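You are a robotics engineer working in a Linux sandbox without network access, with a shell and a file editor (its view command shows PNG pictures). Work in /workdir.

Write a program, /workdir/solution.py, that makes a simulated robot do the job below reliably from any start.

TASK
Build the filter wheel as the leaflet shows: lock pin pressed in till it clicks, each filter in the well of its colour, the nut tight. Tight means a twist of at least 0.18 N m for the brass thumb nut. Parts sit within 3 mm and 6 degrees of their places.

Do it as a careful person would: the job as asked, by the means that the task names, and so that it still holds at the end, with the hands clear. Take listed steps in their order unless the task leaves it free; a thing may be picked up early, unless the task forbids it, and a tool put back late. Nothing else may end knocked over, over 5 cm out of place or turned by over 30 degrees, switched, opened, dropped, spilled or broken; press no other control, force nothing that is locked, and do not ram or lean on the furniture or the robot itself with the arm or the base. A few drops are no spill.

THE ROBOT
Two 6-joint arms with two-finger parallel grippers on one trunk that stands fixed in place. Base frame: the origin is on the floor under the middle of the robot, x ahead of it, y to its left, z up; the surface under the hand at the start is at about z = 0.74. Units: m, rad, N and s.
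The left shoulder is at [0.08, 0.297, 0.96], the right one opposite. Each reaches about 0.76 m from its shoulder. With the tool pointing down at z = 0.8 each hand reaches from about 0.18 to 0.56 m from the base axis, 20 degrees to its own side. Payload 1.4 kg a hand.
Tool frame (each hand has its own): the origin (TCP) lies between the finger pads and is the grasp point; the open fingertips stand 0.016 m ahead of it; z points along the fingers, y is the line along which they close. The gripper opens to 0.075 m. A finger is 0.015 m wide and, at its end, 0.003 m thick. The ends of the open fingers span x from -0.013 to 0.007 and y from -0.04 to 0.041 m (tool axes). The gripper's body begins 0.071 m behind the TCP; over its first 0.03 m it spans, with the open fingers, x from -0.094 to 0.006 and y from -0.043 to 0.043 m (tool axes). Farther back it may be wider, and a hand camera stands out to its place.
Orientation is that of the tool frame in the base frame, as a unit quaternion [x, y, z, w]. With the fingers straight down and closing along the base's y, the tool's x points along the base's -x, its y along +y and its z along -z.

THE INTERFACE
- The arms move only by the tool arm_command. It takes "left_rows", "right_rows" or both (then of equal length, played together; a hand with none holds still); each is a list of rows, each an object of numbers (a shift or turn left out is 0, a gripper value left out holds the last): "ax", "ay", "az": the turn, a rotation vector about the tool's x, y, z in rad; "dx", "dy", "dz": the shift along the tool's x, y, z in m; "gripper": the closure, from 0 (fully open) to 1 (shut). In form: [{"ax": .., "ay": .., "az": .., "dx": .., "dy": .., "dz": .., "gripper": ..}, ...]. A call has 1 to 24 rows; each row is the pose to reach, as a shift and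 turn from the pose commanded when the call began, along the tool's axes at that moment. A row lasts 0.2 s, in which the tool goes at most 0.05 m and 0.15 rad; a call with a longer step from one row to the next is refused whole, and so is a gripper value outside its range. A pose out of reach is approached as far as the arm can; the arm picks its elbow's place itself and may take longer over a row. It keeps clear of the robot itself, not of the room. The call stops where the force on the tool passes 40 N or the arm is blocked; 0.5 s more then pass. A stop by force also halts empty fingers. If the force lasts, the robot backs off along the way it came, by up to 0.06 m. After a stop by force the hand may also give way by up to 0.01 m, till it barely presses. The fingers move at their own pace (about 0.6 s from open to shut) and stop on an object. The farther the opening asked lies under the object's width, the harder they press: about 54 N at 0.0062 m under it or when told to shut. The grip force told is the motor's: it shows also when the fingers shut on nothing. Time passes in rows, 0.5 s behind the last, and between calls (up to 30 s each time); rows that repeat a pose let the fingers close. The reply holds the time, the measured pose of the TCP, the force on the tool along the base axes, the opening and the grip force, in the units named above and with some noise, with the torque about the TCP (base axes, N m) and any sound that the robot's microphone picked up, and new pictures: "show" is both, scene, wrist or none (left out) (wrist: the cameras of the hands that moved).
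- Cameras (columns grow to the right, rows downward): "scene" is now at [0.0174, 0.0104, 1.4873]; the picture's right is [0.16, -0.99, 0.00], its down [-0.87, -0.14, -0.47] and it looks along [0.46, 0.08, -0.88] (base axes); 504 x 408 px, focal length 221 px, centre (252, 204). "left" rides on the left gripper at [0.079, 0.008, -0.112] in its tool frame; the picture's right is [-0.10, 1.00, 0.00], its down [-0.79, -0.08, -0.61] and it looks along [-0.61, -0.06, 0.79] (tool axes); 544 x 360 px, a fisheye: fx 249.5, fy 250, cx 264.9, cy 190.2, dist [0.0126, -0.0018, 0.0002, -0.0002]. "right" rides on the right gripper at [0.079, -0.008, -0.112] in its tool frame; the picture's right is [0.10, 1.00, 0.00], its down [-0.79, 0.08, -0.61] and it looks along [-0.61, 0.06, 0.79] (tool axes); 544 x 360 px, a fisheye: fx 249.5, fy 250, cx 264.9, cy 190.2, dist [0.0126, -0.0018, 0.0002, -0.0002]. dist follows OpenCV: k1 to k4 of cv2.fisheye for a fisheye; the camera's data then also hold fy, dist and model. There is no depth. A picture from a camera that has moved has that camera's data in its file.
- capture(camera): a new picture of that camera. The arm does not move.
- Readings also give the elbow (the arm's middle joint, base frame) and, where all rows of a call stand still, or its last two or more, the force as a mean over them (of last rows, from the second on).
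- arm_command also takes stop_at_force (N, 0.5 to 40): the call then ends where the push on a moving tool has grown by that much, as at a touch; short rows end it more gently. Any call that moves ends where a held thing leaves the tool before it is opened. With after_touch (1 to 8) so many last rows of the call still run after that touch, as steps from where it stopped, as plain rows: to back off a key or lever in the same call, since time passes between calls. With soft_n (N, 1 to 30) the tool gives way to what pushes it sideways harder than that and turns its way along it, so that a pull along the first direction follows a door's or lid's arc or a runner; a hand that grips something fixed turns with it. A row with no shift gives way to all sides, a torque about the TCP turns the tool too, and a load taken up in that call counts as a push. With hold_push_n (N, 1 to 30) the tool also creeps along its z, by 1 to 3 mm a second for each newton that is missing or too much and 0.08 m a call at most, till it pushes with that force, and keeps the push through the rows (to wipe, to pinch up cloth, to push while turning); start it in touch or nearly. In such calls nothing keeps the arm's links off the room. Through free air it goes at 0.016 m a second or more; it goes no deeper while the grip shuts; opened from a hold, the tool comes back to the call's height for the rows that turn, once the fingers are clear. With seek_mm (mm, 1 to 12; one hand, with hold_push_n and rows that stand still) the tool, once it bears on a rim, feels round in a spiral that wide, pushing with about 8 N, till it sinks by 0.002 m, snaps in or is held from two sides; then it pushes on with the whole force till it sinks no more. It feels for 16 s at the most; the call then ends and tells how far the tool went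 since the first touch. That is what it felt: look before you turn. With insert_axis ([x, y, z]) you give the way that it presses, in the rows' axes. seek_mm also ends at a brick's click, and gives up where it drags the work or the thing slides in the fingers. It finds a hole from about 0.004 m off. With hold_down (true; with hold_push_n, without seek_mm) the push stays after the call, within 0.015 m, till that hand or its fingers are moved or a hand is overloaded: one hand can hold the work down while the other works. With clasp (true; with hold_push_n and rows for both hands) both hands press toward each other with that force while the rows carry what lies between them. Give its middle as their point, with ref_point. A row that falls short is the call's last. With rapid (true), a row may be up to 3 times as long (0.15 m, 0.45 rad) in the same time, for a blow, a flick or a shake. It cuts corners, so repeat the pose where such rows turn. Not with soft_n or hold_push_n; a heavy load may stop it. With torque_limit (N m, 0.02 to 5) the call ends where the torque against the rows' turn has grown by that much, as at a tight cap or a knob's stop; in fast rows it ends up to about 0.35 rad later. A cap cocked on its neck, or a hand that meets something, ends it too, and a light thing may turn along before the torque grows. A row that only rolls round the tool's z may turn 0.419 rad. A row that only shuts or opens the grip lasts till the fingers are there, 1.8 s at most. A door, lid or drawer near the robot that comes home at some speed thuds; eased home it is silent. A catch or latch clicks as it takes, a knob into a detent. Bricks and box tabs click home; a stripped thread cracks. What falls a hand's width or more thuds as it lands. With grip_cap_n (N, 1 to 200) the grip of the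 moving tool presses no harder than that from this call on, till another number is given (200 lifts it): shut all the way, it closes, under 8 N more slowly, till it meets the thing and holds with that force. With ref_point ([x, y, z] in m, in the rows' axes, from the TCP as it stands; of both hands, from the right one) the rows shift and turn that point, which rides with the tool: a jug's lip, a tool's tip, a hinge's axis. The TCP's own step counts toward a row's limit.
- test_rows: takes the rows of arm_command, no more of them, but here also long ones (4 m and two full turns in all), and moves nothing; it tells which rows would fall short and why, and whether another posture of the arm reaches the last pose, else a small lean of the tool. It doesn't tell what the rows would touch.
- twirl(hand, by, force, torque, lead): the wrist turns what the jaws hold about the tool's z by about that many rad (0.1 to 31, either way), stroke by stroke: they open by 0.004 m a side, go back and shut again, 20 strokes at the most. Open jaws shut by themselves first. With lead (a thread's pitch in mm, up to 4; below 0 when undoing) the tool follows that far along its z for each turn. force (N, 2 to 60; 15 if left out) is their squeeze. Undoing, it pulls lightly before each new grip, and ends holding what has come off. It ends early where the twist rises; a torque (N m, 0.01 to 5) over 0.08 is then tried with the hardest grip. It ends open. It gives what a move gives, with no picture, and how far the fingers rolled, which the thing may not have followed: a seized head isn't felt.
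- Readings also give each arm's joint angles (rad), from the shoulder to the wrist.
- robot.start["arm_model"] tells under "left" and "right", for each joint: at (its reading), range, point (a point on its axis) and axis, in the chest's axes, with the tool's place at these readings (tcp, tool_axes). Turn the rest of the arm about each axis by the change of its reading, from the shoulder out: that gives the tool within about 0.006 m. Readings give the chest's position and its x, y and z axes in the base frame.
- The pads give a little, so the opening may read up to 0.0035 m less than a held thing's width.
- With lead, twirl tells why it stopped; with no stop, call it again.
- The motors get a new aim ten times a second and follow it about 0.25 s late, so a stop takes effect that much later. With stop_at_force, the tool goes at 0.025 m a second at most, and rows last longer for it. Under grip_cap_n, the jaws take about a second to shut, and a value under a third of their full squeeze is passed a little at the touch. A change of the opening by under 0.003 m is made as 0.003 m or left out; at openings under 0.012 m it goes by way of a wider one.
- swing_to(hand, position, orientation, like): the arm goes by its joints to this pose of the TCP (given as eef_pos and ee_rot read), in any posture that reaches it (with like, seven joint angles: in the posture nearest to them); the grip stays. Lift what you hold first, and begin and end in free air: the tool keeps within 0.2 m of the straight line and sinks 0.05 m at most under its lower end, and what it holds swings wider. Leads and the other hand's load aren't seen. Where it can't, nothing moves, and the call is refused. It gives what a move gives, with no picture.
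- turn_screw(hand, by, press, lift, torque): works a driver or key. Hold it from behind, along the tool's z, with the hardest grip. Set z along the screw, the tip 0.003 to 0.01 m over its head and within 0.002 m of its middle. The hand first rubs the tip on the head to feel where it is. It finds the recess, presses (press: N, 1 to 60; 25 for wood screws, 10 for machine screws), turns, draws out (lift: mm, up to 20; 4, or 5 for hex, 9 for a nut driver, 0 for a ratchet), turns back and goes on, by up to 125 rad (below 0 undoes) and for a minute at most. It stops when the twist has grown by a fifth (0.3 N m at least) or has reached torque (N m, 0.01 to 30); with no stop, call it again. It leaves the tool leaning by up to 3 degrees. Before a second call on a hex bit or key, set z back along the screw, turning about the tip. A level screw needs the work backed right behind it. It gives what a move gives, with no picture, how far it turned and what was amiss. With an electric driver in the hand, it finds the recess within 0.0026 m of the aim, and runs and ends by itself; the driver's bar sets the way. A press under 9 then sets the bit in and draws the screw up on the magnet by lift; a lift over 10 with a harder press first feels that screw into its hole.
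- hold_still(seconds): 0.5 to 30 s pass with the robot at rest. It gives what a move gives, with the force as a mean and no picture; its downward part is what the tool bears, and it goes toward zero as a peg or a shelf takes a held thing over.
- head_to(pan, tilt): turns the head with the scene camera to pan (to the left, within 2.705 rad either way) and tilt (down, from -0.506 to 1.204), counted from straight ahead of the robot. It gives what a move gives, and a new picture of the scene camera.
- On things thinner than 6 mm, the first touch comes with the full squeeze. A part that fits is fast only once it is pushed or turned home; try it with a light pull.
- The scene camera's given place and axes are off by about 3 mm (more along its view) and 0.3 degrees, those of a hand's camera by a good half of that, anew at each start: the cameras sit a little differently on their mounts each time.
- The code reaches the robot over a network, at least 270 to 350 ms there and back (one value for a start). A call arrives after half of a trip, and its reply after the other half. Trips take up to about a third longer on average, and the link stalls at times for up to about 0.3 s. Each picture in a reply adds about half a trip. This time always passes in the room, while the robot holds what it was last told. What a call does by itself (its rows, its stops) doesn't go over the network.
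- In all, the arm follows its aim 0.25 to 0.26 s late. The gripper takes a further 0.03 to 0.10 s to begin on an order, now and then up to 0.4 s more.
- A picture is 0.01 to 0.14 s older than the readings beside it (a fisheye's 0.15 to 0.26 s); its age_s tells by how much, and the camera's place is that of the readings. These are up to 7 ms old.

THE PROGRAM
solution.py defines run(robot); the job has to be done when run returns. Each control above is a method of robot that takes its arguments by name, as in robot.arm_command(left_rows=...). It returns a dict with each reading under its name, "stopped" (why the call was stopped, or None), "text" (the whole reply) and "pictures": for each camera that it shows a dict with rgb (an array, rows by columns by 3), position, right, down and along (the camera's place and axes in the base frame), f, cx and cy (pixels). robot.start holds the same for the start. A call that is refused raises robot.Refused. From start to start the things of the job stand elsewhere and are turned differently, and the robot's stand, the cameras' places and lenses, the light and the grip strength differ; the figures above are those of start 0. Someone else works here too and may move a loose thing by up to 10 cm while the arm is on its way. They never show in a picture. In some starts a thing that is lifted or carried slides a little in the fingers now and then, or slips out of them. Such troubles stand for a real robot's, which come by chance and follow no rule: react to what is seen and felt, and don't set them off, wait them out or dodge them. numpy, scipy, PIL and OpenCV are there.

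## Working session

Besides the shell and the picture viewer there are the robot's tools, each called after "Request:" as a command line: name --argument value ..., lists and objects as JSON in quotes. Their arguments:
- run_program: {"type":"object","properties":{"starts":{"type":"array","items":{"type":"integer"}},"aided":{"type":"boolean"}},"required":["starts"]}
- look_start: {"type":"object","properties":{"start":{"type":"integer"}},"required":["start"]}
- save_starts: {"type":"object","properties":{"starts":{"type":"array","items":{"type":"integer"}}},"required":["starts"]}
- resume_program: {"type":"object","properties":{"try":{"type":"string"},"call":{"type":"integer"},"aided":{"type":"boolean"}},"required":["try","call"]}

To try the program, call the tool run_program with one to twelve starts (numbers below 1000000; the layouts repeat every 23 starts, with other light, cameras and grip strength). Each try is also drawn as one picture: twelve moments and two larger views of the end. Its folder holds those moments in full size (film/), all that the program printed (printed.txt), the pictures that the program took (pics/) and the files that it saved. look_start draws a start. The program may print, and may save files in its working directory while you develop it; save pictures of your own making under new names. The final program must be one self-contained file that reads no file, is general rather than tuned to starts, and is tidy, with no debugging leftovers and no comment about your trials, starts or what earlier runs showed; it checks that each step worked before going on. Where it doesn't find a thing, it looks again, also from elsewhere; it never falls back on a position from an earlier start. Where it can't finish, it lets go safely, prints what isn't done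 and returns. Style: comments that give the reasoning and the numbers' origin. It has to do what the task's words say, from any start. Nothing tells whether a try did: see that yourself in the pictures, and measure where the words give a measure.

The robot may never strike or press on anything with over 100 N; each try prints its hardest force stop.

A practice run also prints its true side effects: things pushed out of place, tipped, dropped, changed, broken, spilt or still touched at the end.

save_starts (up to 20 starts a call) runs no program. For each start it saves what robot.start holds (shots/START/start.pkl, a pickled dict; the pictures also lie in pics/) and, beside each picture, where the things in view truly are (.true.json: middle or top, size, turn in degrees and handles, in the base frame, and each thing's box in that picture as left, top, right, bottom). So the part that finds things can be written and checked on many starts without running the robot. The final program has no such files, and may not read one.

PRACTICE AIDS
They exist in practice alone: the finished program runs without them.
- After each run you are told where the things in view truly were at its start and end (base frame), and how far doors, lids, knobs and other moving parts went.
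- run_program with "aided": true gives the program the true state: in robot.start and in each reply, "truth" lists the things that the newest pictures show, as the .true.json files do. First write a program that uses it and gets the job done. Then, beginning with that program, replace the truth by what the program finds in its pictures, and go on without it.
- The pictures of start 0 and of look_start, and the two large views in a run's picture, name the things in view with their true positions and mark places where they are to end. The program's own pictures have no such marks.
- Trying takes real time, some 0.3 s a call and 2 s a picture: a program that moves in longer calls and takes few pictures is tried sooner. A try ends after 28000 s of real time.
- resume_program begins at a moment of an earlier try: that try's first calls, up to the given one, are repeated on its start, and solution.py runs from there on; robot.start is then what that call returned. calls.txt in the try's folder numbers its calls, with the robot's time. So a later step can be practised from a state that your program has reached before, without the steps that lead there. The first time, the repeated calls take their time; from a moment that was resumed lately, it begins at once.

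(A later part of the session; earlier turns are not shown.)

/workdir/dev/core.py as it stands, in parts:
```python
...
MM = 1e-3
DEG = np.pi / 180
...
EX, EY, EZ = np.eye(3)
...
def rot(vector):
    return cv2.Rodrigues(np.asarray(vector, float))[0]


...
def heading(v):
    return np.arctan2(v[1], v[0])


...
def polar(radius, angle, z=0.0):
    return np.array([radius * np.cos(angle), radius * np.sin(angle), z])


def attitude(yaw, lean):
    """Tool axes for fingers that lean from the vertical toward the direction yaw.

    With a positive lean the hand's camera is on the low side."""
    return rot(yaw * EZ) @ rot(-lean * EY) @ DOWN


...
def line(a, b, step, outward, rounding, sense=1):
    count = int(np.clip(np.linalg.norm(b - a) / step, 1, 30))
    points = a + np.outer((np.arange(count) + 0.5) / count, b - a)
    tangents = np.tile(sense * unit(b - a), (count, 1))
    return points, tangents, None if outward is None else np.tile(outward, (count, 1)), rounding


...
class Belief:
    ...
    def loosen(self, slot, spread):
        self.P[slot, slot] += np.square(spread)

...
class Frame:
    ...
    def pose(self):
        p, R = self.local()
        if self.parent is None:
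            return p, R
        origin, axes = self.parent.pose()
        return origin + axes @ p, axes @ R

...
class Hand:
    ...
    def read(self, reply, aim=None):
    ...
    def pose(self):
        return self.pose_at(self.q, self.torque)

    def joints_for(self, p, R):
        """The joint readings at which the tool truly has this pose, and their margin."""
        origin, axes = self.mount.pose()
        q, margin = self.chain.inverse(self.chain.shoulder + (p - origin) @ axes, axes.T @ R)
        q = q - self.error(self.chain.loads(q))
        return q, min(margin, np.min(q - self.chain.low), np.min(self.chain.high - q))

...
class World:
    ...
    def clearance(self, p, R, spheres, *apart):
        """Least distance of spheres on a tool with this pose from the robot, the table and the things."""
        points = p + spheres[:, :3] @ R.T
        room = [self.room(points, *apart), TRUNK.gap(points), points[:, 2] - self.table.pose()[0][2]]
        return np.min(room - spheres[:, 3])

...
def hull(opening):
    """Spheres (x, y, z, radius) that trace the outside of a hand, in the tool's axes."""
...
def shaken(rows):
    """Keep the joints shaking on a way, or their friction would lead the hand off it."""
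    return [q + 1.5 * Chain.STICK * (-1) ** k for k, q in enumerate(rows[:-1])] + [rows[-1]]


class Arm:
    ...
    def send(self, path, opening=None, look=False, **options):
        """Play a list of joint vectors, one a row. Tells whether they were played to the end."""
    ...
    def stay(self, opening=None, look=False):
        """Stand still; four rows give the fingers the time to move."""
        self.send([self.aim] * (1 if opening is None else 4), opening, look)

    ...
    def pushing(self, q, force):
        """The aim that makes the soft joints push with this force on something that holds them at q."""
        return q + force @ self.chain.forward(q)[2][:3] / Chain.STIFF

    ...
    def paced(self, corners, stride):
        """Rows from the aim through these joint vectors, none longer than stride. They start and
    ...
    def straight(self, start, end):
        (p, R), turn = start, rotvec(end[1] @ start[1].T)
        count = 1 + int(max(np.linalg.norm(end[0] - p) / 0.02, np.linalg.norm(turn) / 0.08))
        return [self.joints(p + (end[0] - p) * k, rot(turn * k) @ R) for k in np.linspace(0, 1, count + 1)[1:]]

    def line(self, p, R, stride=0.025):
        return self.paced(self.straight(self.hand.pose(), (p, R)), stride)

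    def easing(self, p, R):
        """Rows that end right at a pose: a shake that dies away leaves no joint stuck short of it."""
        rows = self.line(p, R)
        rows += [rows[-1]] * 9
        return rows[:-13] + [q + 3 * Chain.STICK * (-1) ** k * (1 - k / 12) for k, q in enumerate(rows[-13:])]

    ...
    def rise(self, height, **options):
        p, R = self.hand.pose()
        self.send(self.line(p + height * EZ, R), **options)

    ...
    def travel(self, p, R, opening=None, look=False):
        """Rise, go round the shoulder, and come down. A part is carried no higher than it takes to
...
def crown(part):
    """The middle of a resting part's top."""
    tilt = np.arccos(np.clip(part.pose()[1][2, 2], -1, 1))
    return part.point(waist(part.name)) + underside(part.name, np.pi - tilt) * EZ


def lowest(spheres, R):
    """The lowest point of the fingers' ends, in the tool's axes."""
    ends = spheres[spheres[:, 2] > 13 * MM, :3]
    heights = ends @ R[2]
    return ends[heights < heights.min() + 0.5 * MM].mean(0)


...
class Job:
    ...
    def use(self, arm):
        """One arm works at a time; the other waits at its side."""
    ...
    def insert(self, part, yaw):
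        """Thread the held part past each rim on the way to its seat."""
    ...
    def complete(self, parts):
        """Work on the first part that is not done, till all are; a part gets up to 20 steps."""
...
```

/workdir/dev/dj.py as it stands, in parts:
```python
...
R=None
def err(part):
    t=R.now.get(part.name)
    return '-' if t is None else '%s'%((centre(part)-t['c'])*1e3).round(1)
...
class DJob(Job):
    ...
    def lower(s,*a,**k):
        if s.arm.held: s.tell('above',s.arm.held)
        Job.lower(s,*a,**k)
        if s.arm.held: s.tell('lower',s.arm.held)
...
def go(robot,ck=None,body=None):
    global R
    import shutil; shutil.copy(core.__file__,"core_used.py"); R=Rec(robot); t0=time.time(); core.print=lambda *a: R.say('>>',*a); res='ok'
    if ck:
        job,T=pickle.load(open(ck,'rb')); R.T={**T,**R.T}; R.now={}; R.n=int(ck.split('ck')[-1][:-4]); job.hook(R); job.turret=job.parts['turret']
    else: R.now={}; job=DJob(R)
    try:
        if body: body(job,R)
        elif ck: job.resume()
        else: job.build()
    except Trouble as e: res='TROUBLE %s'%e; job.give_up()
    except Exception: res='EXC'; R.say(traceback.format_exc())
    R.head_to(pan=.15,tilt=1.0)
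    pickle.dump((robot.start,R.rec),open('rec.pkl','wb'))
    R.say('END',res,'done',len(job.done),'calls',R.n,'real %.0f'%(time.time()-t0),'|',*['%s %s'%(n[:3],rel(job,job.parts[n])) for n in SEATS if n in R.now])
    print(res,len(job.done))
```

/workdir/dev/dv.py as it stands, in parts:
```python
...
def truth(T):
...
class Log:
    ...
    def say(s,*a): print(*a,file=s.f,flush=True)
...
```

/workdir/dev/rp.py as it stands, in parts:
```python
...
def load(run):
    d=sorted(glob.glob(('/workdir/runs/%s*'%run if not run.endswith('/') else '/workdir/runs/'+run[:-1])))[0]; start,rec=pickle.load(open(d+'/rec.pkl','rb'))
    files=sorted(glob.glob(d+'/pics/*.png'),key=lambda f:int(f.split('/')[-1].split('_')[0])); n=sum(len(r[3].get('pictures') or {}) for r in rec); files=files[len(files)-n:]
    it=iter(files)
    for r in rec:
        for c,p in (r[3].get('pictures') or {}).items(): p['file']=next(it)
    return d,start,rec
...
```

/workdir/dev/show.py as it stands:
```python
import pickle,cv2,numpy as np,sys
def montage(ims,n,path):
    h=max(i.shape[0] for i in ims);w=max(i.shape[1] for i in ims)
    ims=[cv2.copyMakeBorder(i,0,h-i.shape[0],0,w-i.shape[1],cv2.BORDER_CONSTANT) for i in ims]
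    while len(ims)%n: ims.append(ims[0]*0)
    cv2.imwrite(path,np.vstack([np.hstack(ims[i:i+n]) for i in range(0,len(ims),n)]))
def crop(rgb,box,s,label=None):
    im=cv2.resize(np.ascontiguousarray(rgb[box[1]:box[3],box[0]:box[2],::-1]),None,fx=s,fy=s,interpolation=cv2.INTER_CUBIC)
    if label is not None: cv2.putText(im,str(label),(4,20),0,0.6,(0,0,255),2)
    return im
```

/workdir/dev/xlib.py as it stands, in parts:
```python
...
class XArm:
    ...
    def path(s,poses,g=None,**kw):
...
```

```bash
cd /workdir && ./L 057 | tail -20
```

```text
    def slide(s,part,way): R.say(' SLIDE',way[0].side,way[2]*1e3,way[3],way[4]*1e3,'lean %.0f'%(np.arccos(-way[1][2,2])/DEG),R.T.get(part.name,{}).get('c',0)*1e3); Job.slide(s,part,way); R.say('  slid
                                                                                                                                                                    ~~~~~~~~~^^^^^^^^^^^^
  File "/workdir/dev/core.py", line 1908, in slide
    self.use(arm).travel(crown(part) - tip + 0.05 * EZ, R, opening=0.06, look=True)
    ~~~~~~~~^^^^^
  File "/workdir/dev/core.py", line 1571, in use
    other.park()
    ~~~~~~~~~~^^
  File "/workdir/dev/core.py", line 1276, in park
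    self.travel(self.chain.shoulder * [1, 1, 0] + polar(0.27, away, 1.0), attitude(away, 0))
    ~~~~~~~~~~~^^^^^^^^^^^^^^^^^^^^^^^^^^^^^^^^^^^^^^^^^^^^^^^^^^^^^^^^^^^^^^^^^^^^^^^^^^^^^
  File "/workdir/dev/core.py", line 1246, in travel
    first, last = self.joints(*start), self.joints(p, R)
                  ~~~~~~~~~~~^^^^^^^^
  File "/workdir/dev/core.py", line 1187, in joints
    q = self.hand.joints_for(p + self.droop, R)[0]
                             ~~^~~~~~~~~~~~
ValueError: operands could not be broadcast together with shapes (3,) (6,) 

END EXC done 5 calls 212 real 24 | col [0. 0. 0.] t0 dif [-0.  0.  0.] t0 tur [0. 0. 0.] t0 pin [ 0.  -0.  -0.5] t0 pur [ 0.  -1.  -0.2] t0 blu [ 36.  135.  -56.2] t0 gre [330.   45.  -56.2] t0 yel [1
```

```bash
cd /workdir && python - <<'E'
s=open('dev/dj.py').read()
s=s.replace("job.turret=job.parts['turret']","job.turret=job.parts['turret']; [setattr(a,'droop',np.zeros(3)) for a in job.arms if len(a.droop)!=3]")
open('dev/dj.py','w').write(s)
E
python - <<'E'
import sys; sys.path.insert(0,'/workdir/dev')
from dj import *
job,T=pickle.load(open('/workdir/runs/039_start37/ck211.pkl','rb')); start=pickle.load(open('/workdir/shots/14/start.pkl','rb')); j=Job(type('R',(),dict(start=start)))
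for a,b in((job,j),(job.arms[0],j.arms[0]),(job.arms[0].hand,j.arms[0].hand),(job.world,j.world),(job.lamp,j.lamp),(job.arms[0].chain,j.arms[0].chain)): print(set(vars(b))-set(vars(a)))
print(job.arms[0].chain.high,j.arms[0].chain.high,job.parts['leaflet'].known,job.parts['leaflet'].pose()[0])
E
```

```text
{'turret'}
set()
set()
set()
set()
set()
[3.02 2.06 2.75 1.54 3.11 2.06] [3.02 2.06 2.75 1.54 3.11 2.06] True [ 0.74 -0.03  0.74]
```

Request:
resume_program --try "039_start37" --call 211 --aided true

```text
start 37: the program ran to its end; ended at 911 s after 40 calls; force stops 0; side effects: none; picture: runs/058_start37/film.png
truly, at the start (base frame, m): filter viewer lamp middle [0.51, -0.012, 0.792], turned -90.0 degrees; opal diffuser middle [0.438, 0.138, 0.746], turned 25.0 degrees; brass collar middle [0.52, 0.453, 0.747], turned 11.0 degrees; filter turret middle [0.582, 0.254, 0.757], turned 69.0 degrees; red filter cell middle [0.581, -0.202, 0.748], turned 17.0 degrees; orange filter cell middle [0.638, -0.063, 0.748], turned 95.0 degrees; yellow filter cell middle [0.522, -0.241, 0.748], turned 42.0 degrees; green filter cell middle [0.607, -0.34, 0.748], turned -158.0 degrees; blue filter cell middle [0.671, -0.001, 0.748], turned -174.0 degrees; purple filter cell middle [0.38, -0.087, 0.748], turned -174.0 degrees; keeper ring middle [0.416, -0.232, 0.747], turned -94.0 degrees; thick washer middle [0.382, -0.324, 0.745], turned 46.0 degrees; brass thumb nut middle [0.548, -0.316, 0.747], turned 57.0 degrees; lock pin middle [0.446, 0.434, 0.747], turned -130.0 degrees; pin holder middle [0.425, 0.325, 0.75], turned -90.0 degrees
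truly, at the end (base frame, m): filter viewer lamp middle [0.51, -0.012, 0.792], turned -90.0 degrees; filter turret middle [0.51, -0.02, 0.809], turned -90.0 degrees; red filter cell middle [0.581, -0.202, 0.748], turned 17.0 degrees; yellow filter cell middle [0.522, -0.241, 0.748], turned 42.0 degrees; green filter cell middle [0.607, -0.34, 0.748], turned -158.0 degrees; blue filter cell middle [0.536, 0.035, 0.804], turned -146.0 degrees; purple filter cell middle [0.483, 0.035, 0.804], turned -154.0 degrees; keeper ring middle [0.416, -0.232, 0.747], turned -94.0 degrees; thick washer middle [0.382, -0.324, 0.745], turned 46.0 degrees; brass thumb nut middle [0.548, -0.316, 0.747], turned 57.0 degrees; lock pin middle [0.51, -0.098, 0.798], turned -67.0 degrees; pin holder middle [0.425, 0.325, 0.75], turned -90.0 degrees; leaflet middle [0.84, -0.054, 0.873], turned -102.0 degrees
ok 6
```

```bash
cd /workdir && ./L 058 -a | tail -50
```

```text
 SLIDE right [  2.68 -23.78  -7.59] 0 [-8.16 46.29  0.  ] lean 45 [671.  -1. 748.]
  #212  left=4 t 786.4 F [-1.4, -1.0, -0.8] open 0.042 0.1  
  #213  left=24 t 792.0 F [-2.2, -1.2, -2.1] open 0.042 0.0  
  #214  left=2 t 793.3 F [-0.3, -0.7, -0.6] open 0.042 0.1  
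  #215  right=24 t 799.1 F [-5.3, -0.8, 0.2] open 0.06 0.1  
  #216  right=6 t 801.1 F [-2.0, -0.6, 0.3] open 0.06 0.1  
  #217  right=8 t 803.6 F [-2.4, -1.3, 0.9] open 0.06 0.0  
  #218  right=7 t 806.3 F [-1.7, -1.0, -0.2] open 0.06 0.1  
  #219  right=4 t 808.7 F [-0.9, -0.6, 0.7] open 0.0 40.9  
  #220  right=21 t 813.7 F [-3.0, -1.8, 0.5] open 0.0 41.8  
  #221  right=12 t 817.3 F [-4.3, -1.5, 0.6] open 0.0 41.2  
  #222  right=6 t 819.3 F [1.4, 0.2, -0.8] open 0.0 40.9  
  #223  right=6 t 821.7 F [-1.0, -0.8, -0.3] open 0.0597 0.1  
  slid [-8.3  4.2 -1.7] [659.  34. 748.] 0
STEP blue #223 err [-8.  4. -2.]
 grip left merit 1.5 tilt 0>0 to [0.53 0.04 0.8 ]
  #224  right=7 t 826.1 F [-1.3, -0.3, -0.7] open 0.0597 0.0  
  #225  right=24 t 831.8 F [1.7, 0.8, -0.2] open 0.0597 0.0  
  #226  right=7 t 834.0 F [0.6, -0.2, -0.2] open 0.0597 0.0  
  #227  left=24 t 839.8 F [2.7, -0.4, -0.3] open 0.042 0.0  
  #228  left=5 t 841.6 F [-1.9, 1.0, 0.3] open 0.042 0.0  
  #229  left=6 t 843.7 F [0.5, 0.5, 1.1] open 0.042 0.0  
  #230  left=8 t 846.6 F [4.3, -1.3, 0.5] open 0.042 0.0  
  #231  left=15 t 850.8 F [0.9, -0.4, 0.1] open 0.042 0.1  
  #232  left=13 t 854.6 F [1.4, -1.0, -0.2] open 0.042 0.0  
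  #233  left=4 t 856.5 F [-1.8, 0.1, 0.3] open 0.0307 53.7  
  #234  left=3 t 857.9 F [-0.9, 0.5, -0.7] open 0.0307 54.2  
  held #234 lean 47 open 30.7 agr 0.75 err [-8.5  2.5 -0.7] tilt 2 true 0
  #235  left=8 t 860.6 F [0.1, -0.1, -1.4] open 0.0307 53.6  
  #236  left=4 t 863.0 F [-3.5, 1.3, -0.5] open 0.0307 53.8  
  #237  left=12 t 866.5 F [1.4, -0.5, -1.2] open 0.0307 53.5  
  #238  left=6 t 868.5 F [-1.5, 1.1, 0.2] open 0.0307 54.6  
  #239  left=15 t 872.9 F [0.2, -0.9, -0.1] open 0.0307 54.2  
  #240  left=15 t 877.2 F [0.1, -0.4, -0.9] open 0.0307 53.9  
  above #240 bel [ 0.7  0.2 14.8] t0 true [ 1.   0.  14.8] t2 agr 0.86 lamp 0.78
  #241  left=23 t 883.2 F [-0.7, 0.0, 1.8] open 0.0307 53.6  
  lower #241 bel [-0.2 -0.2  0.3] t1 true [ 0.   0.  -0.2] t1 agr 0.84 lamp 0.77
  #242  left=4 t 885.4 F [-1.2, 0.1, -0.5] open 0.0307 53.6  
  #243  left=4 t 887.3 F [-0.4, -0.4, -0.1] open 0.0417 0.0  
  #244  left=8 t 889.7 F [-0.5, 0.1, 0.1] open 0.0417 0.0  
  seated blue True 0.56 #244 bel [-0.   0.1  0.1] t0 true [ 0.   0.  -0.2] t0 agr 0.86 lamp 0.83
  #245  left=6 t 892.5 F [-0.8, 1.0, 0.4] open 0.0417 0.1  
  #246  left=24 t 898.3 F [0.0, -0.6, -2.2] open 0.0417 0.1  
  #247  left=3 t 899.9 F [-0.8, -0.1, 0.3] open 0.0417 0.1  
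  #248  right=24 t 905.7 F [2.3, 0.2, -0.3] open 0.0747 0.1  
  #249  right=1 t 906.7 F [1.4, 0.4, -0.1] open 0.0747 0.0  
  #250  right=6 t 908.8 F [-0.2, -0.1, 0.8] open 0.0747 0.0  
  seated blue True 0.57 #250 bel [0.1 0.1 0. ] t0 true [ 0.   0.  -0.2] t0 agr 0.84 lamp 0.81
  #251 head_to pan=0.15 tilt=1.0 t 910.6 F [-0.2, 1.2, 0.7] open 0.0747 0.1  
END ok done 6 calls 251 real 210 | tur [0. 0. 0.] t0 pin [ 0.  -0.  -0.5] t0 pur [ 0.  -1.  -0.2] t0 blu [ 0.   0.  -0.2] t0 gre [330.   45.  -56.2] t0 yel [186.  -14.  -56.2] t0 red [192.  123.  -56.2] t0 kee [222. -94.
```

```bash
cd /workdir && ls runs/039_start26/ck24* runs/038_start3/ck31*; cat > solution.py <<'E'
import sys; sys.path.insert(0,'/workdir/dev')
from dj import *
def body(job,R):
    job.complete([job.parts['washer']])
def run(robot): go(robot,ck='/workdir/runs/039_start26/ck248.pkl',body=body)
E
```

```text
runs/038_start3/ck318.pkl
runs/039_start26/ck248.pkl
```

Request:
resume_program --try "039_start26" --call 248 --aided true

```text
start 26: the program ran to its end; ended at 997 s after 37 calls; force stops 0; side effects: none; picture: runs/059_start26/film.png
truly, at the start (base frame, m): filter viewer lamp middle [0.529, 0.069, 0.792], turned -84.0 degrees; opal diffuser middle [0.463, 0.498, 0.746], turned -121.0 degrees; brass collar middle [0.421, 0.294, 0.747], turned 22.0 degrees; filter turret middle [0.581, 0.322, 0.757], turned 103.0 degrees; red filter cell middle [0.41, -0.203, 0.748], turned -71.0 degrees; orange filter cell middle [0.567, -0.267, 0.748], turned 70.0 degrees; yellow filter cell middle [0.396, -0.015, 0.748], turned 12.0 degrees; green filter cell middle [0.467, -0.371, 0.748], turned -11.0 degrees; blue filter cell middle [0.682, -0.007, 0.748], turned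 61.0 degrees; purple filter cell middle [0.533, -0.177, 0.748], turned 178.0 degrees; keeper ring middle [0.448, -0.105, 0.747], turned -89.0 degrees; thick washer middle [0.757, -0.159, 0.745], turned -62.0 degrees; brass thumb nut middle [0.675, -0.098, 0.747], turned -96.0 degrees; lock pin middle [0.384, 0.157, 0.747], turned -121.0 degrees; pin holder middle [0.425, 0.425, 0.75], turned -90.0 degrees
truly, at the end (base frame, m): filter viewer lamp middle [0.529, 0.069, 0.792], turned -84.0 degrees; filter turret middle [0.53, 0.061, 0.809], turned -84.0 degrees; red filter cell middle [0.477, 0.065, 0.804], turned -51.0 degrees; orange filter cell middle [0.508, 0.024, 0.804], turned 110.0 degrees; yellow filter cell middle [0.56, 0.029, 0.804], turned 22.0 degrees; green filter cell middle [0.581, 0.076, 0.804], turned 28.0 degrees; blue filter cell middle [0.55, 0.118, 0.804], turned 90.0 degrees; purple filter cell middle [0.499, 0.113, 0.804], turned -152.0 degrees; keeper ring middle [0.529, 0.072, 0.819], turned -69.0 degrees; thick washer middle [0.529, 0.071, 0.832], turned -63.0 degrees; brass thumb nut middle [0.675, -0.098, 0.747], turned -96.0 degrees; lock pin middle [0.538, -0.016, 0.798], turned 150.0 degrees; pin holder middle [0.425, 0.425, 0.75], turned -90.0 degrees; leaflet middle [0.837, 0.141, 0.873], turned -87.0 degrees
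ok 12
```

```bash
cd /workdir && ./L 059 | tail -30
```

```text
STEP washer #248 err [ 2. -0.  1.]
 SLIDE right [ 0.  0. -0.] 6 [-40.  -0.   0.] lean 50 [ 757. -159.  745.]
  slid - [ 717. -170.  755.] 141
STEP washer #261 err [-7.  1. -9.]
 grip right merit 1.4 tilt 0>0 to [0.53 0.07 0.83]
  confirm #266 washer 0.68 shows 0.53 -
  held #269 lean 50 open 34.0 agr 0.69 err [ 2.4 -1.2  1. ] tilt 0 true 180
  above #275 bel [-1.   0.  26.1] t0 true [-1.   0.3 26. ] t179 agr 0.74 lamp 0.82
  lower #276 bel [ 0.3 -0.5  5.9] t0 true [0.  0.2 6. ] t179 agr 0.72 lamp 0.81
  above #276 bel [ 0.3 -0.5  5.9] t0 true [0.  0.2 6. ] t179 agr 0.72 lamp 0.81
  lower #277 bel [ 0.4 -0.1 -0.7] t0 true [ 0.   0.2 -0. ] t179 agr 0.82 lamp 0.81
  seated washer True 0.57 #280 bel [ 0.4 -0.1 -0.6] t0 true [ 0.   0.2 -0. ] t180 agr 0.78 lamp 0.83
  seated washer True 0.57 #284 bel [-0.1 -0.5 -0.4] t0 true [ 0.   0.2 -0. ] t180 agr 0.88 lamp 0.88
END ok done 12 calls 285 real 185 | tur [0.1 0.2 0. ] t0 pin [-0.5  0.1 -0.5] t0 pur [ 0.1  0.8 -0.2] t0 blu [ 0.5  0.  -0.2] t0 gre [ 0.5  0.4 -0.2] t0 yel [-0.   0.6 -0.2] t0 ora [-0.5  0.4 -0.2] t0
```

```bash
cd /workdir && ./L 059 -a | head -18; ls runs/059_start26/pics/*.png | xargs -n1 basename | head -14 | tr '\n' ' '; python - <<'E'
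import glob,cv2,numpy as np
fs=sorted(glob.glob('/workdir/runs/059_start26/pics/*right.png'))[:7]
ims=[]
for f in fs[-6:]:
    im=cv2.imread(f); cv2.putText(im,f.split('/')[-1],(4,20),0,.6,(0,255,255),1); ims.append(im)
cv2.imwrite('/workdir/tmp/a.png',np.vstack([np.hstack(ims[:3]),np.hstack(ims[3:])]))
E
```

```text
STEP washer #248 err [ 2. -0.  1.]
 SLIDE right [ 0.  0. -0.] 6 [-40.  -0.   0.] lean 50 [ 757. -159.  745.]
  #249  left=6 t 881.4 F [-0.8, 0.0, -0.8] open 0.0486 0.1  
  #250  left=24 t 887.0 F [-1.5, -1.9, -0.8] open 0.0486 0.1  
  #251  left=2 t 888.2 F [0.6, 0.3, 0.0] open 0.0486 0.1  
  #252  right=24 t 894.2 F [4.7, 1.1, -0.3] open 0.0598 0.1  
  #253  right=5 t 896.1 F [-2.7, -0.8, 0.8] open 0.0598 0.0  
  #254  right=8 t 898.5 F [-1.4, -0.4, 1.6] open 0.0598 0.1  
  #255  right=7 t 901.0 F [-2.4, -1.0, 0.5] open 0.0598 0.0  
  #256  right=4 t 903.3 F [1.7, 0.0, -0.2] open 0.0 42.6  
  #257  right=24 t 909.1 F [1.2, 1.0, 3.8] open 0.0 42.7  
  #258  right=5 t 910.9 F [-0.9, -0.5, 5.1] open 0.0 42.6  
  #259  right=11 t 914.2 F [0.5, -0.9, 4.2] open 0.0 42.2  
  #260  right=11 t 917.2 F [-0.8, 0.8, -1.6] open 0.0 42.1  
  #261  right=6 t 919.7 F [1.0, 0.5, -0.9] open 0.0598 0.1  
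  slid - [ 717. -170.  755.] 141
STEP washer #261 err [-7.  1. -9.]
 grip right merit 1.4 tilt 0>0 to [0.53 0.07 0.83]
298_left.png 304_right.png 305_right.png 309_right.png 312_right.png 316_right.png 317_right.png 318_right.png 320_right.png 321_right.png 324_right.png 325_right.png 327_right.png 328_right.png xargs: basename: terminated by signal 13
```

View /workdir/tmp/a.png

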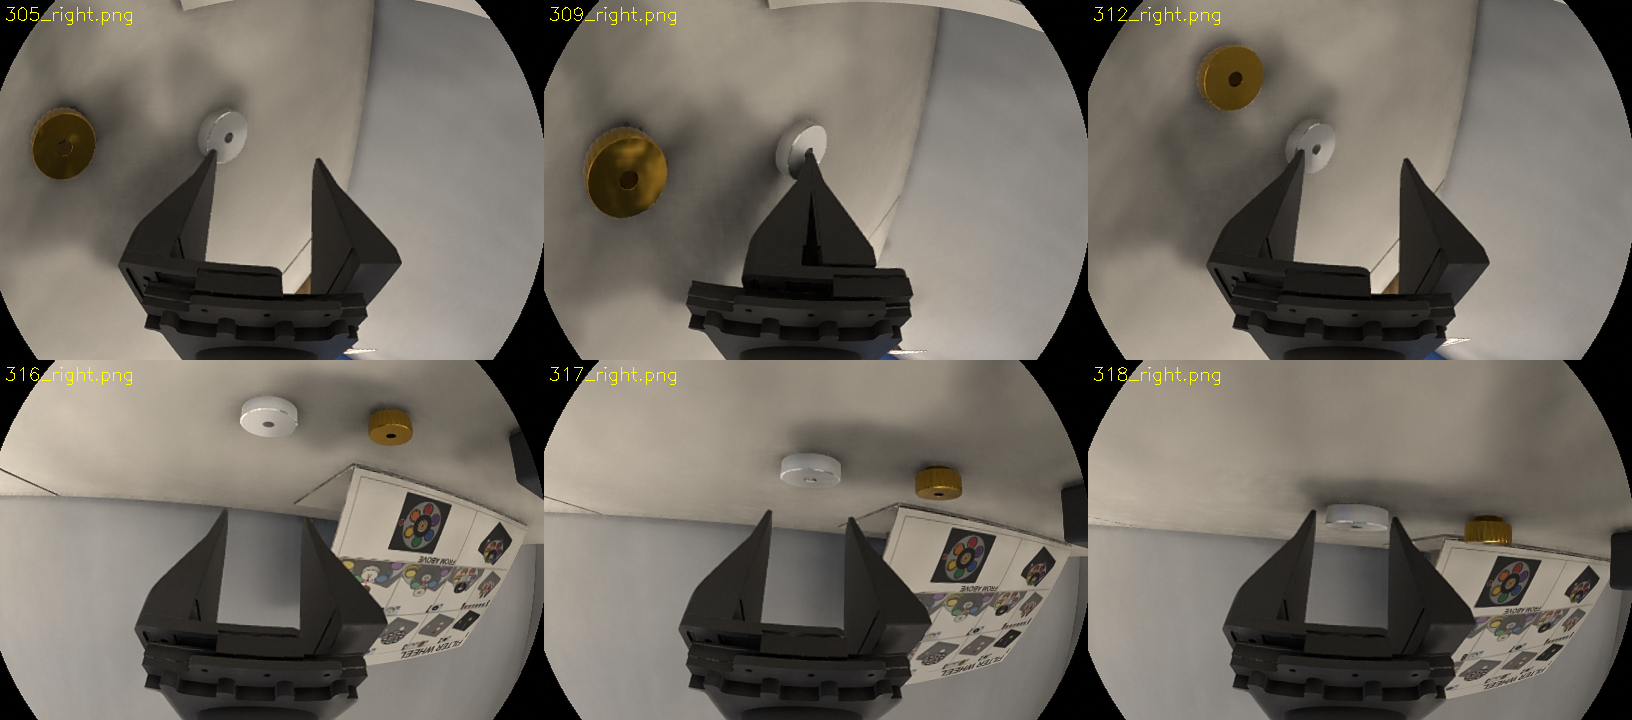

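```bash
cd /workdir && cat > tmp/dr2.py <<'E'
import sys,glob; sys.path.insert(0,'/workdir/dev')
from dv import *
d=glob.glob('/workdir/runs/%s*'%sys.argv[1])[0]; start,rec=pickle.load(open(d+'/rec.pkl','rb')); name=sys.argv[2]
for n,nm,kw,r in rec:
    if int(sys.argv[3])<=n<=int(sys.argv[4]):
        side='left' if 'left_rows' in kw else 'right'; T=truth(r.get('truth') or []); t=T.get(name)
        print(n,len(kw.get(side+'_rows',[])),np.array(r[side+'_eef_pos'])*1e3,r[side+'_ft_force'],r[side+'_opening'],t and (t['c']*1e3,t['tilt'],t['yaw']))
E
python tmp/dr2.py 059 washer 255 266; python tmp/dr2.py 039_start26 washer 255 273;  python tmp/dr2.py 038_start3 washer 324 354
```

```text
255 7 [ 748.7 -162.2  790.4] [-2.4, -1.0, 0.5] 0.0598 (array([ 757., -159.,  745.]), 0, -62.0)
256 4 [ 748.8 -162.5  788.3] [1.7, 0.0, -0.2] 0.0 (array([ 757., -159.,  745.]), 0, -62.0)
257 24 [ 746.8 -162.4  759.4] [1.2, 1.0, 3.8] 0.0 (array([ 757., -159.,  745.]), 0, -63.0)
258 5 [ 746.5 -162.1  758.6] [-0.9, -0.5, 5.1] 0.0 (array([ 757., -159.,  745.]), 0, -63.0)
259 11 [ 704.8 -165.7  749.3] [0.5, -0.9, 4.2] 0.0 (array([ 717., -170.,  755.]), 141, -102.0)
260 11 [ 706.6 -166.   787.7] [-0.8, 0.8, -1.6] 0.0 None
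261 6 [ 705.8 -165.8  786.6] [1.0, 0.5, -0.9] 0.0598 None
262 8 [ 704.5 -166.8  845.9] [-0.3, -1.0, -0.2] 0.0598 None
263 24 [ 701.2 -167.7  838. ] [-2.8, -0.1, -0.4] 0.0459 None
264 2 [ 702.9 -168.9  837.9] [-5.9, -1.1, 0.4] 0.0459 None
265 6 [ 704.7 -167.8  821.9] [0.4, 0.8, 0.4] 0.0459 None
266 8 [ 702.7 -169.8  784.5] [-1.0, -0.7, 0.4] 0.0459 None
255 7 [ 749.7 -163.7  793.1] [-0.7, -0.4, 0.2] 0.0598 (array([ 757., -159.,  745.]), 0, -62.0)
256 4 [ 749.3 -163.4  790.8] [-1.7, -0.6, -0.2] 0.0 (array([ 757., -159.,  745.]), 0, -62.0)
257 24 [ 747.  -163.4  759.2] [-6.5, -0.8, 6.1] 0.0 (array([ 758., -159.,  745.]), 0, -62.0)
258 6 [ 746.6 -164.1  759. ] [0.2, 0.9, 5.5] 0.0 (array([ 757., -159.,  745.]), 0, -62.0)
259 11 [ 707.  -168.5  750.4] [4.7, -0.1, 2.7] 0.0 (array([ 748., -161.,  745.]), 0, -63.0)
260 11 [ 707.9 -167.5  787.9] [-1.0, -0.3, -1.0] 0.0 (array([ 748., -161.,  745.]), 0, -63.0)
261 6 [ 708.7 -168.7  788.9] [1.9, 0.6, -0.7] 0.0602 (array([ 748., -161.,  745.]), 0, -63.0)
262 8 [ 707.7 -169.5  846.1] [0.2, -0.6, -0.3] 0.0602 (array([ 748., -161.,  745.]), 0, -63.0)
263 24 [ 691.6 -177.8  843.6] [-0.6, 0.5, -0.7] 0.0602 (array([ 748., -161.,  745.]), 0, -63.0)
264 18 [ 741.5 -162.6  857.6] [0.9, 0.0, 0.6] 0.0602 (array([ 748., -161.,  745.]), 0, -63.0)
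265 8 [ 741.2 -161.7  817.6] [-1.0, -0.3, -0.2] 0.0602 (array([ 748., -161.,  745.]), 0, -63.0)
266 7 [ 739.5 -162.6  789.2] [-1.6, -0.5, 0.3] 0.0602 (array([ 748., -161.,  745.]), 0, -63.0)
267 4 [ 739.1 -162.1  788.7] [-2.5, -1.5, 1.3] 0.0 (array([ 748., -161.,  745.]), 0, -63.0)
268 24 [ 737.5 -160.9  759.2] [-0.5, -1.1, 5.9] 0.0 (array([ 749., -160.,  745.]), 0, -63.0)
269 5 [ 737.9 -162.7  759. ] [-1.1, -0.8, 4.9] 0.0 (array([ 749., -160.,  745.]), 0, -63.0)
270 11 [ 702.4 -165.1  759.6] [2.7, 0.6, 4.9] 0.0 (array([ 718., -164.,  745.]), 0, -62.0)
271 11 [ 703.7 -164.9  796.7] [2.1, 0.0, -1.4] 0.0 (array([ 717., -164.,  745.]), 0, -62.0)
272 6 [ 703.1 -165.5  796.6] [0.0, -0.5, -0.4] 0.0602 (array([ 717., -164.,  745.]), 0, -62.0)
273 7 [ 702.  -165.8  844.5] [0.3, 0.0, -0.2] 0.0602 (array([ 717., -164.,  745.]), 0, -62.0)
324 8 [ 749.5 -168.9  814.5] [0.1, -0.4, 0.8] 0.0605 (array([ 757., -159.,  745.]), 0, -62.0)
325 7 [ 748.2 -168.8  787. ] [-1.2, 0.4, 1.5] 0.0605 (array([ 757., -159.,  745.]), 0, -62.0)
326 4 [ 748.7 -168.6  786.4] [-1.9, 0.1, 0.3] 0.0 (array([ 757., -159.,  745.]), 0, -62.0)
327 24 [ 747.5 -164.7  759. ] [-6.3, -1.0, 6.7] 0.0 (array([ 757., -159.,  745.]), 0, -62.0)
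328 6 [ 747.6 -165.7  759.1] [1.3, 0.0, 5.6] 0.0 (array([ 757., -159.,  745.]), 0, -62.0)
329 11 [ 708.8 -168.8  749.7] [4.6, 0.9, 2.7] 0.0 (array([ 751., -160.,  745.]), 0, -64.0)
330 11 [ 711.2 -171.1  785.6] [-1.7, -0.8, 1.0] 0.0 (array([ 751., -160.,  745.]), 0, -64.0)
331 6 [ 710.4 -171.2  785.7] [-1.5, -0.2, 0.0] 0.0595 (array([ 751., -160.,  745.]), 0, -64.0)
332 8 [ 710.1 -174.1  846.8] [0.2, -0.2, 0.4] 0.0595 (array([ 751., -160.,  745.]), 0, -64.0)
333 24 [ 694.2 -182.5  846.1] [3.8, 0.6, -0.1] 0.0595 (array([ 751., -160.,  745.]), 0, -64.0)
334 18 [ 742.5 -167.7  855.5] [-7.0, -0.9, -0.3] 0.0595 (array([ 751., -160.,  745.]), 0, -64.0)
335 8 [ 742.5 -164.8  814.7] [-0.5, -0.4, -0.9] 0.0595 (array([ 751., -160.,  745.]), 0, -64.0)
336 6 [ 742.  -164.5  787.8] [-1.4, -1.0, 0.6] 0.0595 (array([ 751., -160.,  745.]), 0, -64.0)
337 4 [ 742.5 -165.   787. ] [0.0, -0.1, 0.1] 0.0 (array([ 751., -160.,  745.]), 0, -64.0)
338 24 [ 740.7 -162.3  759.8] [0.5, -0.6, 5.9] 0.0 (array([ 751., -160.,  745.]), 0, -63.0)
339 5 [ 740.7 -164.2  759.1] [0.7, 0.9, 6.3] 0.0 (array([ 751., -160.,  745.]), 0, -63.0)
340 11 [ 701.1 -168.2  750. ] [4.2, 0.7, 2.2] 0.0 (array([ 748., -161.,  745.]), 0, -64.0)
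341 11 [ 703.3 -171.1  785.8] [5.0, 1.7, -1.7] 0.0 (array([ 748., -161.,  745.]), 0, -64.0)
342 6 [ 702.5 -170.9  784.7] [1.3, 1.2, -0.1] 0.0602 (array([ 748., -161.,  745.]), 0, -64.0)
343 8 [ 701.6 -174.2  845.1] [0.0, 0.3, -1.2] 0.0602 (array([ 748., -161.,  745.]), 0, -64.0)
344 24 [ 703.7 -177.1  842.7] [4.0, 0.4, -0.4] 0.0602 (array([ 748., -161.,  745.]), 0, -64.0)
345 13 [ 742.7 -166.4  856.9] [1.6, -0.1, -0.2] 0.0602 (array([ 748., -161.,  745.]), 0, -64.0)
346 8 [ 742.5 -167.1  818.5] [0.0, 0.7, 0.8] 0.0602 (array([ 748., -161.,  745.]), 0, -64.0)
347 6 [ 742.8 -167.8  793.3] [0.7, 0.3, 1.0] 0.0602 (array([ 748., -161.,  745.]), 0, -64.0)
348 4 [ 743.  -167.8  792. ] [-0.9, 0.5, 0.0] 0.0 (array([ 748., -161.,  745.]), 0, -64.0)
349 24 [ 740.6 -167.6  759.7] [-0.6, -1.1, 5.4] 0.0 (array([ 749., -162.,  745.]), 0, -64.0)
350 5 [ 740.9 -167.3  759.4] [-0.7, 0.1, 6.3] 0.0 (array([ 749., -162.,  745.]), 0, -64.0)
351 11 [ 704.4 -172.   759.3] [3.6, -0.3, 4.9] 0.0 (array([ 714., -170.,  745.]), 0, -59.0)
352 11 [ 707.  -174.4  796.9] [2.8, 0.9, -0.3] 0.0 (array([ 713., -170.,  745.]), 0, -59.0)
353 6 [ 705.3 -174.7  796.4] [0.1, 0.1, -0.1] 0.0605 (array([ 713., -170.,  745.]), 0, -59.0)
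354 7 [ 704.  -177.2  846.4] [-1.7, 0.0, -0.6] 0.0605 (array([ 713., -170.,  745.]), 0, -59.0)
```

```bash
cd /workdir && cat > solution.py <<'E'
import sys; sys.path.insert(0,'/workdir/dev')
import dj
from dj import *
def body(job,R):
    part=job.parts['washer']; arm=job.use(job.arms[1]); sph=hull(0); W=job.world; first=True
    for lean,roll,ahead,aside in [(50,90,0,0),(50,60,0,0),(55,60,0,0),(50,-60,0,0),(50,90,0,8),(50,60,0,8),(50,30,0,8),(45,90,0,8),(45,60,0,8),(45,-60,0,8),(45,-90,0,8),(40,90,0,8),(50,120,0,0),(55,30,0,8),(50,-30,0,8),(50,90,0,0),(50,60,0,0)]:
        h=heading(crown(part)-arm.chain.shoulder); A=attitude(h,lean*DEG)@rot(roll*DEG*EZ); way=-polar(1,h)
        tip=A@lowest(sph,A)-polar(ahead*MM,h)-polar(aside*MM,h+np.pi/2); p=crown(part)-tip
        m=arm.hand.joints_for(p,A)[1]; c=min(W.clearance(p+k*way,A,sph,part) for k in(0,.01))
        if m<.02 or c<.001: R.say('skip',lean,roll,'%.2f %.0f'%(m,c*1e3)); continue
        arm.travel(p+.04*EZ,A,opening=.03,look=True)
        arm.send(arm.line(crown(part)-tip+.02*EZ,A),look=True); arm.stay(opening=0); p=crown(part)-tip
        job.lower(arm.easing(p+3*MM*EZ,A),p,A,4)
        t0=R.T['washer']['c'].copy(); h0=arm.hand.pose()[0]; land=h0+A@lowest(sph,A)-crown(part)
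        arm.send(shaken(arm.paced([arm.pushing(q,-4*EZ) for q in arm.straight((p,A),(p+8*MM*way,A))],.006)),look=True)
        R.say('RES lean',lean,'roll',roll,'aside',aside,'land %.1f %.1f %.1f'%(land@-way*1e3,land@np.cross(way,EZ)*1e3,land[2]*1e3),'hand %.1f'%((arm.hand.pose()[0]-h0)@way*1e3),'part %.1f'%((R.T['washer']['c']-t0)@way*1e3),R.T['washer']['c']*1e3,R.T['washer']['tilt'],dj.err(part),'F',arm.reply['right_ft_force'])
        W.belief.loosen(part.slot,part.loose*.5); arm.rise(.03,look=True)
def run(robot): go(robot,ck='/workdir/runs/039_start26/ck248.pkl',body=body)
E
```

```text
(no output)
```

Request:
resume_program --try "039_start26" --call 248 --aided true

```text
start 26: the program ran to its end; ended at 1150 s after 97 calls; force stops 0; side effects: none; picture: runs/060_start26/film.png
truly, at the start (base frame, m): filter viewer lamp middle [0.529, 0.069, 0.792], turned -84.0 degrees; opal diffuser middle [0.463, 0.498, 0.746], turned -121.0 degrees; brass collar middle [0.421, 0.294, 0.747], turned 22.0 degrees; filter turret middle [0.581, 0.322, 0.757], turned 103.0 degrees; red filter cell middle [0.41, -0.203, 0.748], turned -71.0 degrees; orange filter cell middle [0.567, -0.267, 0.748], turned 70.0 degrees; yellow filter cell middle [0.396, -0.015, 0.748], turned 12.0 degrees; green filter cell middle [0.467, -0.371, 0.748], turned -11.0 degrees; blue filter cell middle [0.682, -0.007, 0.748], turned 61.0 degrees; purple filter cell middle [0.533, -0.177, 0.748], turned 178.0 degrees; keeper ring middle [0.448, -0.105, 0.747], turned -89.0 degrees; thick washer middle [0.757, -0.159, 0.745], turned -62.0 degrees; brass thumb nut middle [0.675, -0.098, 0.747], turned -96.0 degrees; lock pin middle [0.384, 0.157, 0.747], turned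 -121.0 degrees; pin holder middle [0.425, 0.425, 0.75], turned -90.0 degrees
truly, at the end (base frame, m): filter viewer lamp middle [0.529, 0.069, 0.792], turned -84.0 degrees; filter turret middle [0.53, 0.061, 0.809], turned -84.0 degrees; red filter cell middle [0.477, 0.065, 0.804], turned -51.0 degrees; orange filter cell middle [0.508, 0.024, 0.804], turned 110.0 degrees; yellow filter cell middle [0.56, 0.029, 0.804], turned 22.0 degrees; green filter cell middle [0.581, 0.076, 0.804], turned 28.0 degrees; blue filter cell middle [0.55, 0.118, 0.804], turned 90.0 degrees; purple filter cell middle [0.499, 0.113, 0.804], turned -152.0 degrees; keeper ring middle [0.529, 0.072, 0.819], turned -69.0 degrees; thick washer middle [0.719, -0.167, 0.745], turned -57.0 degrees; brass thumb nut middle [0.675, -0.098, 0.747], turned -96.0 degrees; lock pin middle [0.538, -0.016, 0.798], turned 150.0 degrees; pin holder middle [0.425, 0.425, 0.75], turned -90.0 degrees; leaflet middle [0.837, 0.141, 0.873], turned -87.0 degrees
ok 11
```

```bash
cd /workdir && ./L 060 | tail -30
```

```text
RES lean 50 roll 90 aside 0 land -0.5 1.7 -0.3 hand 5.3 part 2.0 [ 755. -159.  745.] 0 [ 3.7 -0.1  1. ] F [6.0, 0.2, 2.0]
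skip 50 60 -0.08 9
RES lean 55 roll 60 aside 0 land -1.3 1.2 -2.2 hand 5.2 part 5.1 [ 749. -160.  745.] 0 [ 7.9 -0.2  1. ] F [2.8, 0.9, 2.9]
skip 50 -60 -0.02 9
RES lean 50 roll 90 aside 8 land -0.3 8.4 0.5 hand 6.1 part 2.0 [ 744. -161.  745.] 0 [4.8 0.3 0.9] F [1.0, -1.0, 3.0]
RES lean 50 roll 60 aside 8 land 0.1 9.0 0.0 hand 6.1 part 3.1 [ 741. -162.  745.] 0 [6.1 0.7 0.9] F [1.7, -0.6, 3.8]
skip 50 30 -0.04 9
RES lean 45 roll 90 aside 8 land -0.3 6.2 0.4 hand 4.7 part 4.1 [ 737. -162.  745.] 0 [6.  0.  0.9] F [1.3, 0.4, 3.8]
skip 45 60 -0.06 9
skip 45 -60 -0.06 9
RES lean 45 roll -90 aside 8 land -1.3 9.3 0.5 hand 3.8 part 2.9 [ 733. -162.  745.] 0 [ 5.9 -0.2  0.9] F [0.0, 0.4, 4.2]
skip 40 90 -0.02 10
skip 50 120 -0.01 -7
RES lean 55 roll 30 aside 8 land -0.1 6.6 0.1 hand 5.6 part 1.2 [ 730. -164.  745.] 0 [3.4 0.9 0.8] F [1.0, -0.3, 4.2]
RES lean 50 roll -30 aside 8 land -0.1 9.8 0.6 hand 6.2 part 2.2 [ 727. -165.  745.] 0 [4.5 0.2 0.7] F [0.7, -0.5, 3.5]
RES lean 50 roll 90 aside 0 land -0.9 -0.4 0.2 hand 5.8 part 3.1 [ 724. -166.  745.] 0 [5.3 0.1 0.7] F [-0.1, 0.2, 4.3]
RES lean 50 roll 60 aside 0 land -2.6 1.2 -1.8 hand 3.7 part 5.1 [ 719. -167.  745.] 0 [7.5 0.3 0.6] F [0.8, -0.1, 3.4]
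END ok done 11 calls 345 real 367 | tur [0.1 0.2 0. ] t0 pin [-0.5  0.1 -0.5] t0 pur [ 0.1  0.8 -0.2] t0 blu [ 0.5  0.  -0.2] t0 gre [ 0.5  0.4 -0.2] t0 yel [-0.   0.6 -0.2] t0 ora [-0.5  0.4 -0.2] t0
```

```bash
cd /workdir; ls; cat build.sh; cat solution.py; wc -l src/*.py; ls runs | tail -20
```

```text
L
build.sh
dev
pics
runs
shots
solution.py
src
start0
tmp
tools_view.py
#!/bin/bash
# concatenates the sources into dev/core.py
cd /workdir && cat src/[a-z]_*.py > dev/core.py
import sys; sys.path.insert(0,'/workdir/dev')
import dj
from dj import *
def body(job,R):
    part=job.parts['washer']; arm=job.use(job.arms[1]); sph=hull(0); W=job.world; first=True
    for lean,roll,ahead,aside in [(50,90,0,0),(50,60,0,0),(55,60,0,0),(50,-60,0,0),(50,90,0,8),(50,60,0,8),(50,30,0,8),(45,90,0,8),(45,60,0,8),(45,-60,0,8),(45,-90,0,8),(40,90,0,8),(50,120,0,0),(55,30,0,8),(50,-30,0,8),(50,90,0,0),(50,60,0,0)]:
        h=heading(crown(part)-arm.chain.shoulder); A=attitude(h,lean*DEG)@rot(roll*DEG*EZ); way=-polar(1,h)
        tip=A@lowest(sph,A)-polar(ahead*MM,h)-polar(aside*MM,h+np.pi/2); p=crown(part)-tip
        m=arm.hand.joints_for(p,A)[1]; c=min(W.clearance(p+k*way,A,sph,part) for k in(0,.01))
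        if m<.02 or c<.001: R.say('skip',lean,roll,'%.2f %.0f'%(m,c*1e3)); continue
        arm.travel(p+.04*EZ,A,opening=.03,look=True)
        arm.send(arm.line(crown(part)-tip+.02*EZ,A),look=True); arm.stay(opening=0); p=crown(part)-tip
        job.lower(arm.easing(p+3*MM*EZ,A),p,A,4)
        t0=R.T['washer']['c'].copy(); h0=arm.hand.pose()[0]; land=h0+A@lowest(sph,A)-crown(part)
        arm.send(shaken(arm.paced([arm.pushing(q,-4*EZ) for q in arm.straight((p,A),(p+8*MM*way,A))],.006)),look=True)
        R.say('RES lean',lean,'roll',roll,'aside',aside,'land %.1f %.1f %.1f'%(land@-way*1e3,land@np.cross(way,EZ)*1e3,land[2]*1e3),'hand %.1f'%((arm.hand.pose()[0]-h0)@way*1e3),'part %.1f'%((R.T['washer']['c']-t0)@way*1e3),R.T['washer']['c']*1e3,R.T['washer']['tilt'],dj.err(part),'F',arm.reply['right_ft_force'])
        W.belief.loosen(part.slot,part.loose*.5); arm.rise(.03,look=True)
def run(robot): go(robot,ck='/workdir/runs/039_start26/ck248.pkl',body=body)
   177 src/a_geom.py
   216 src/b_shapes.py
   684 src/c_vision.py
   211 src/d_arm.py
   241 src/e_plan.py
   626 src/f_job.py
  2155 total
049_start80
049_start81
050_start82
050_start83
050_start84
050_start86
050_start87
050_start88
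050_start89
050_start90
050_start91
052_start89
053_start89
054_start89
055_start89
056_start83
057_start37
058_start37
059_start26
060_start26
```

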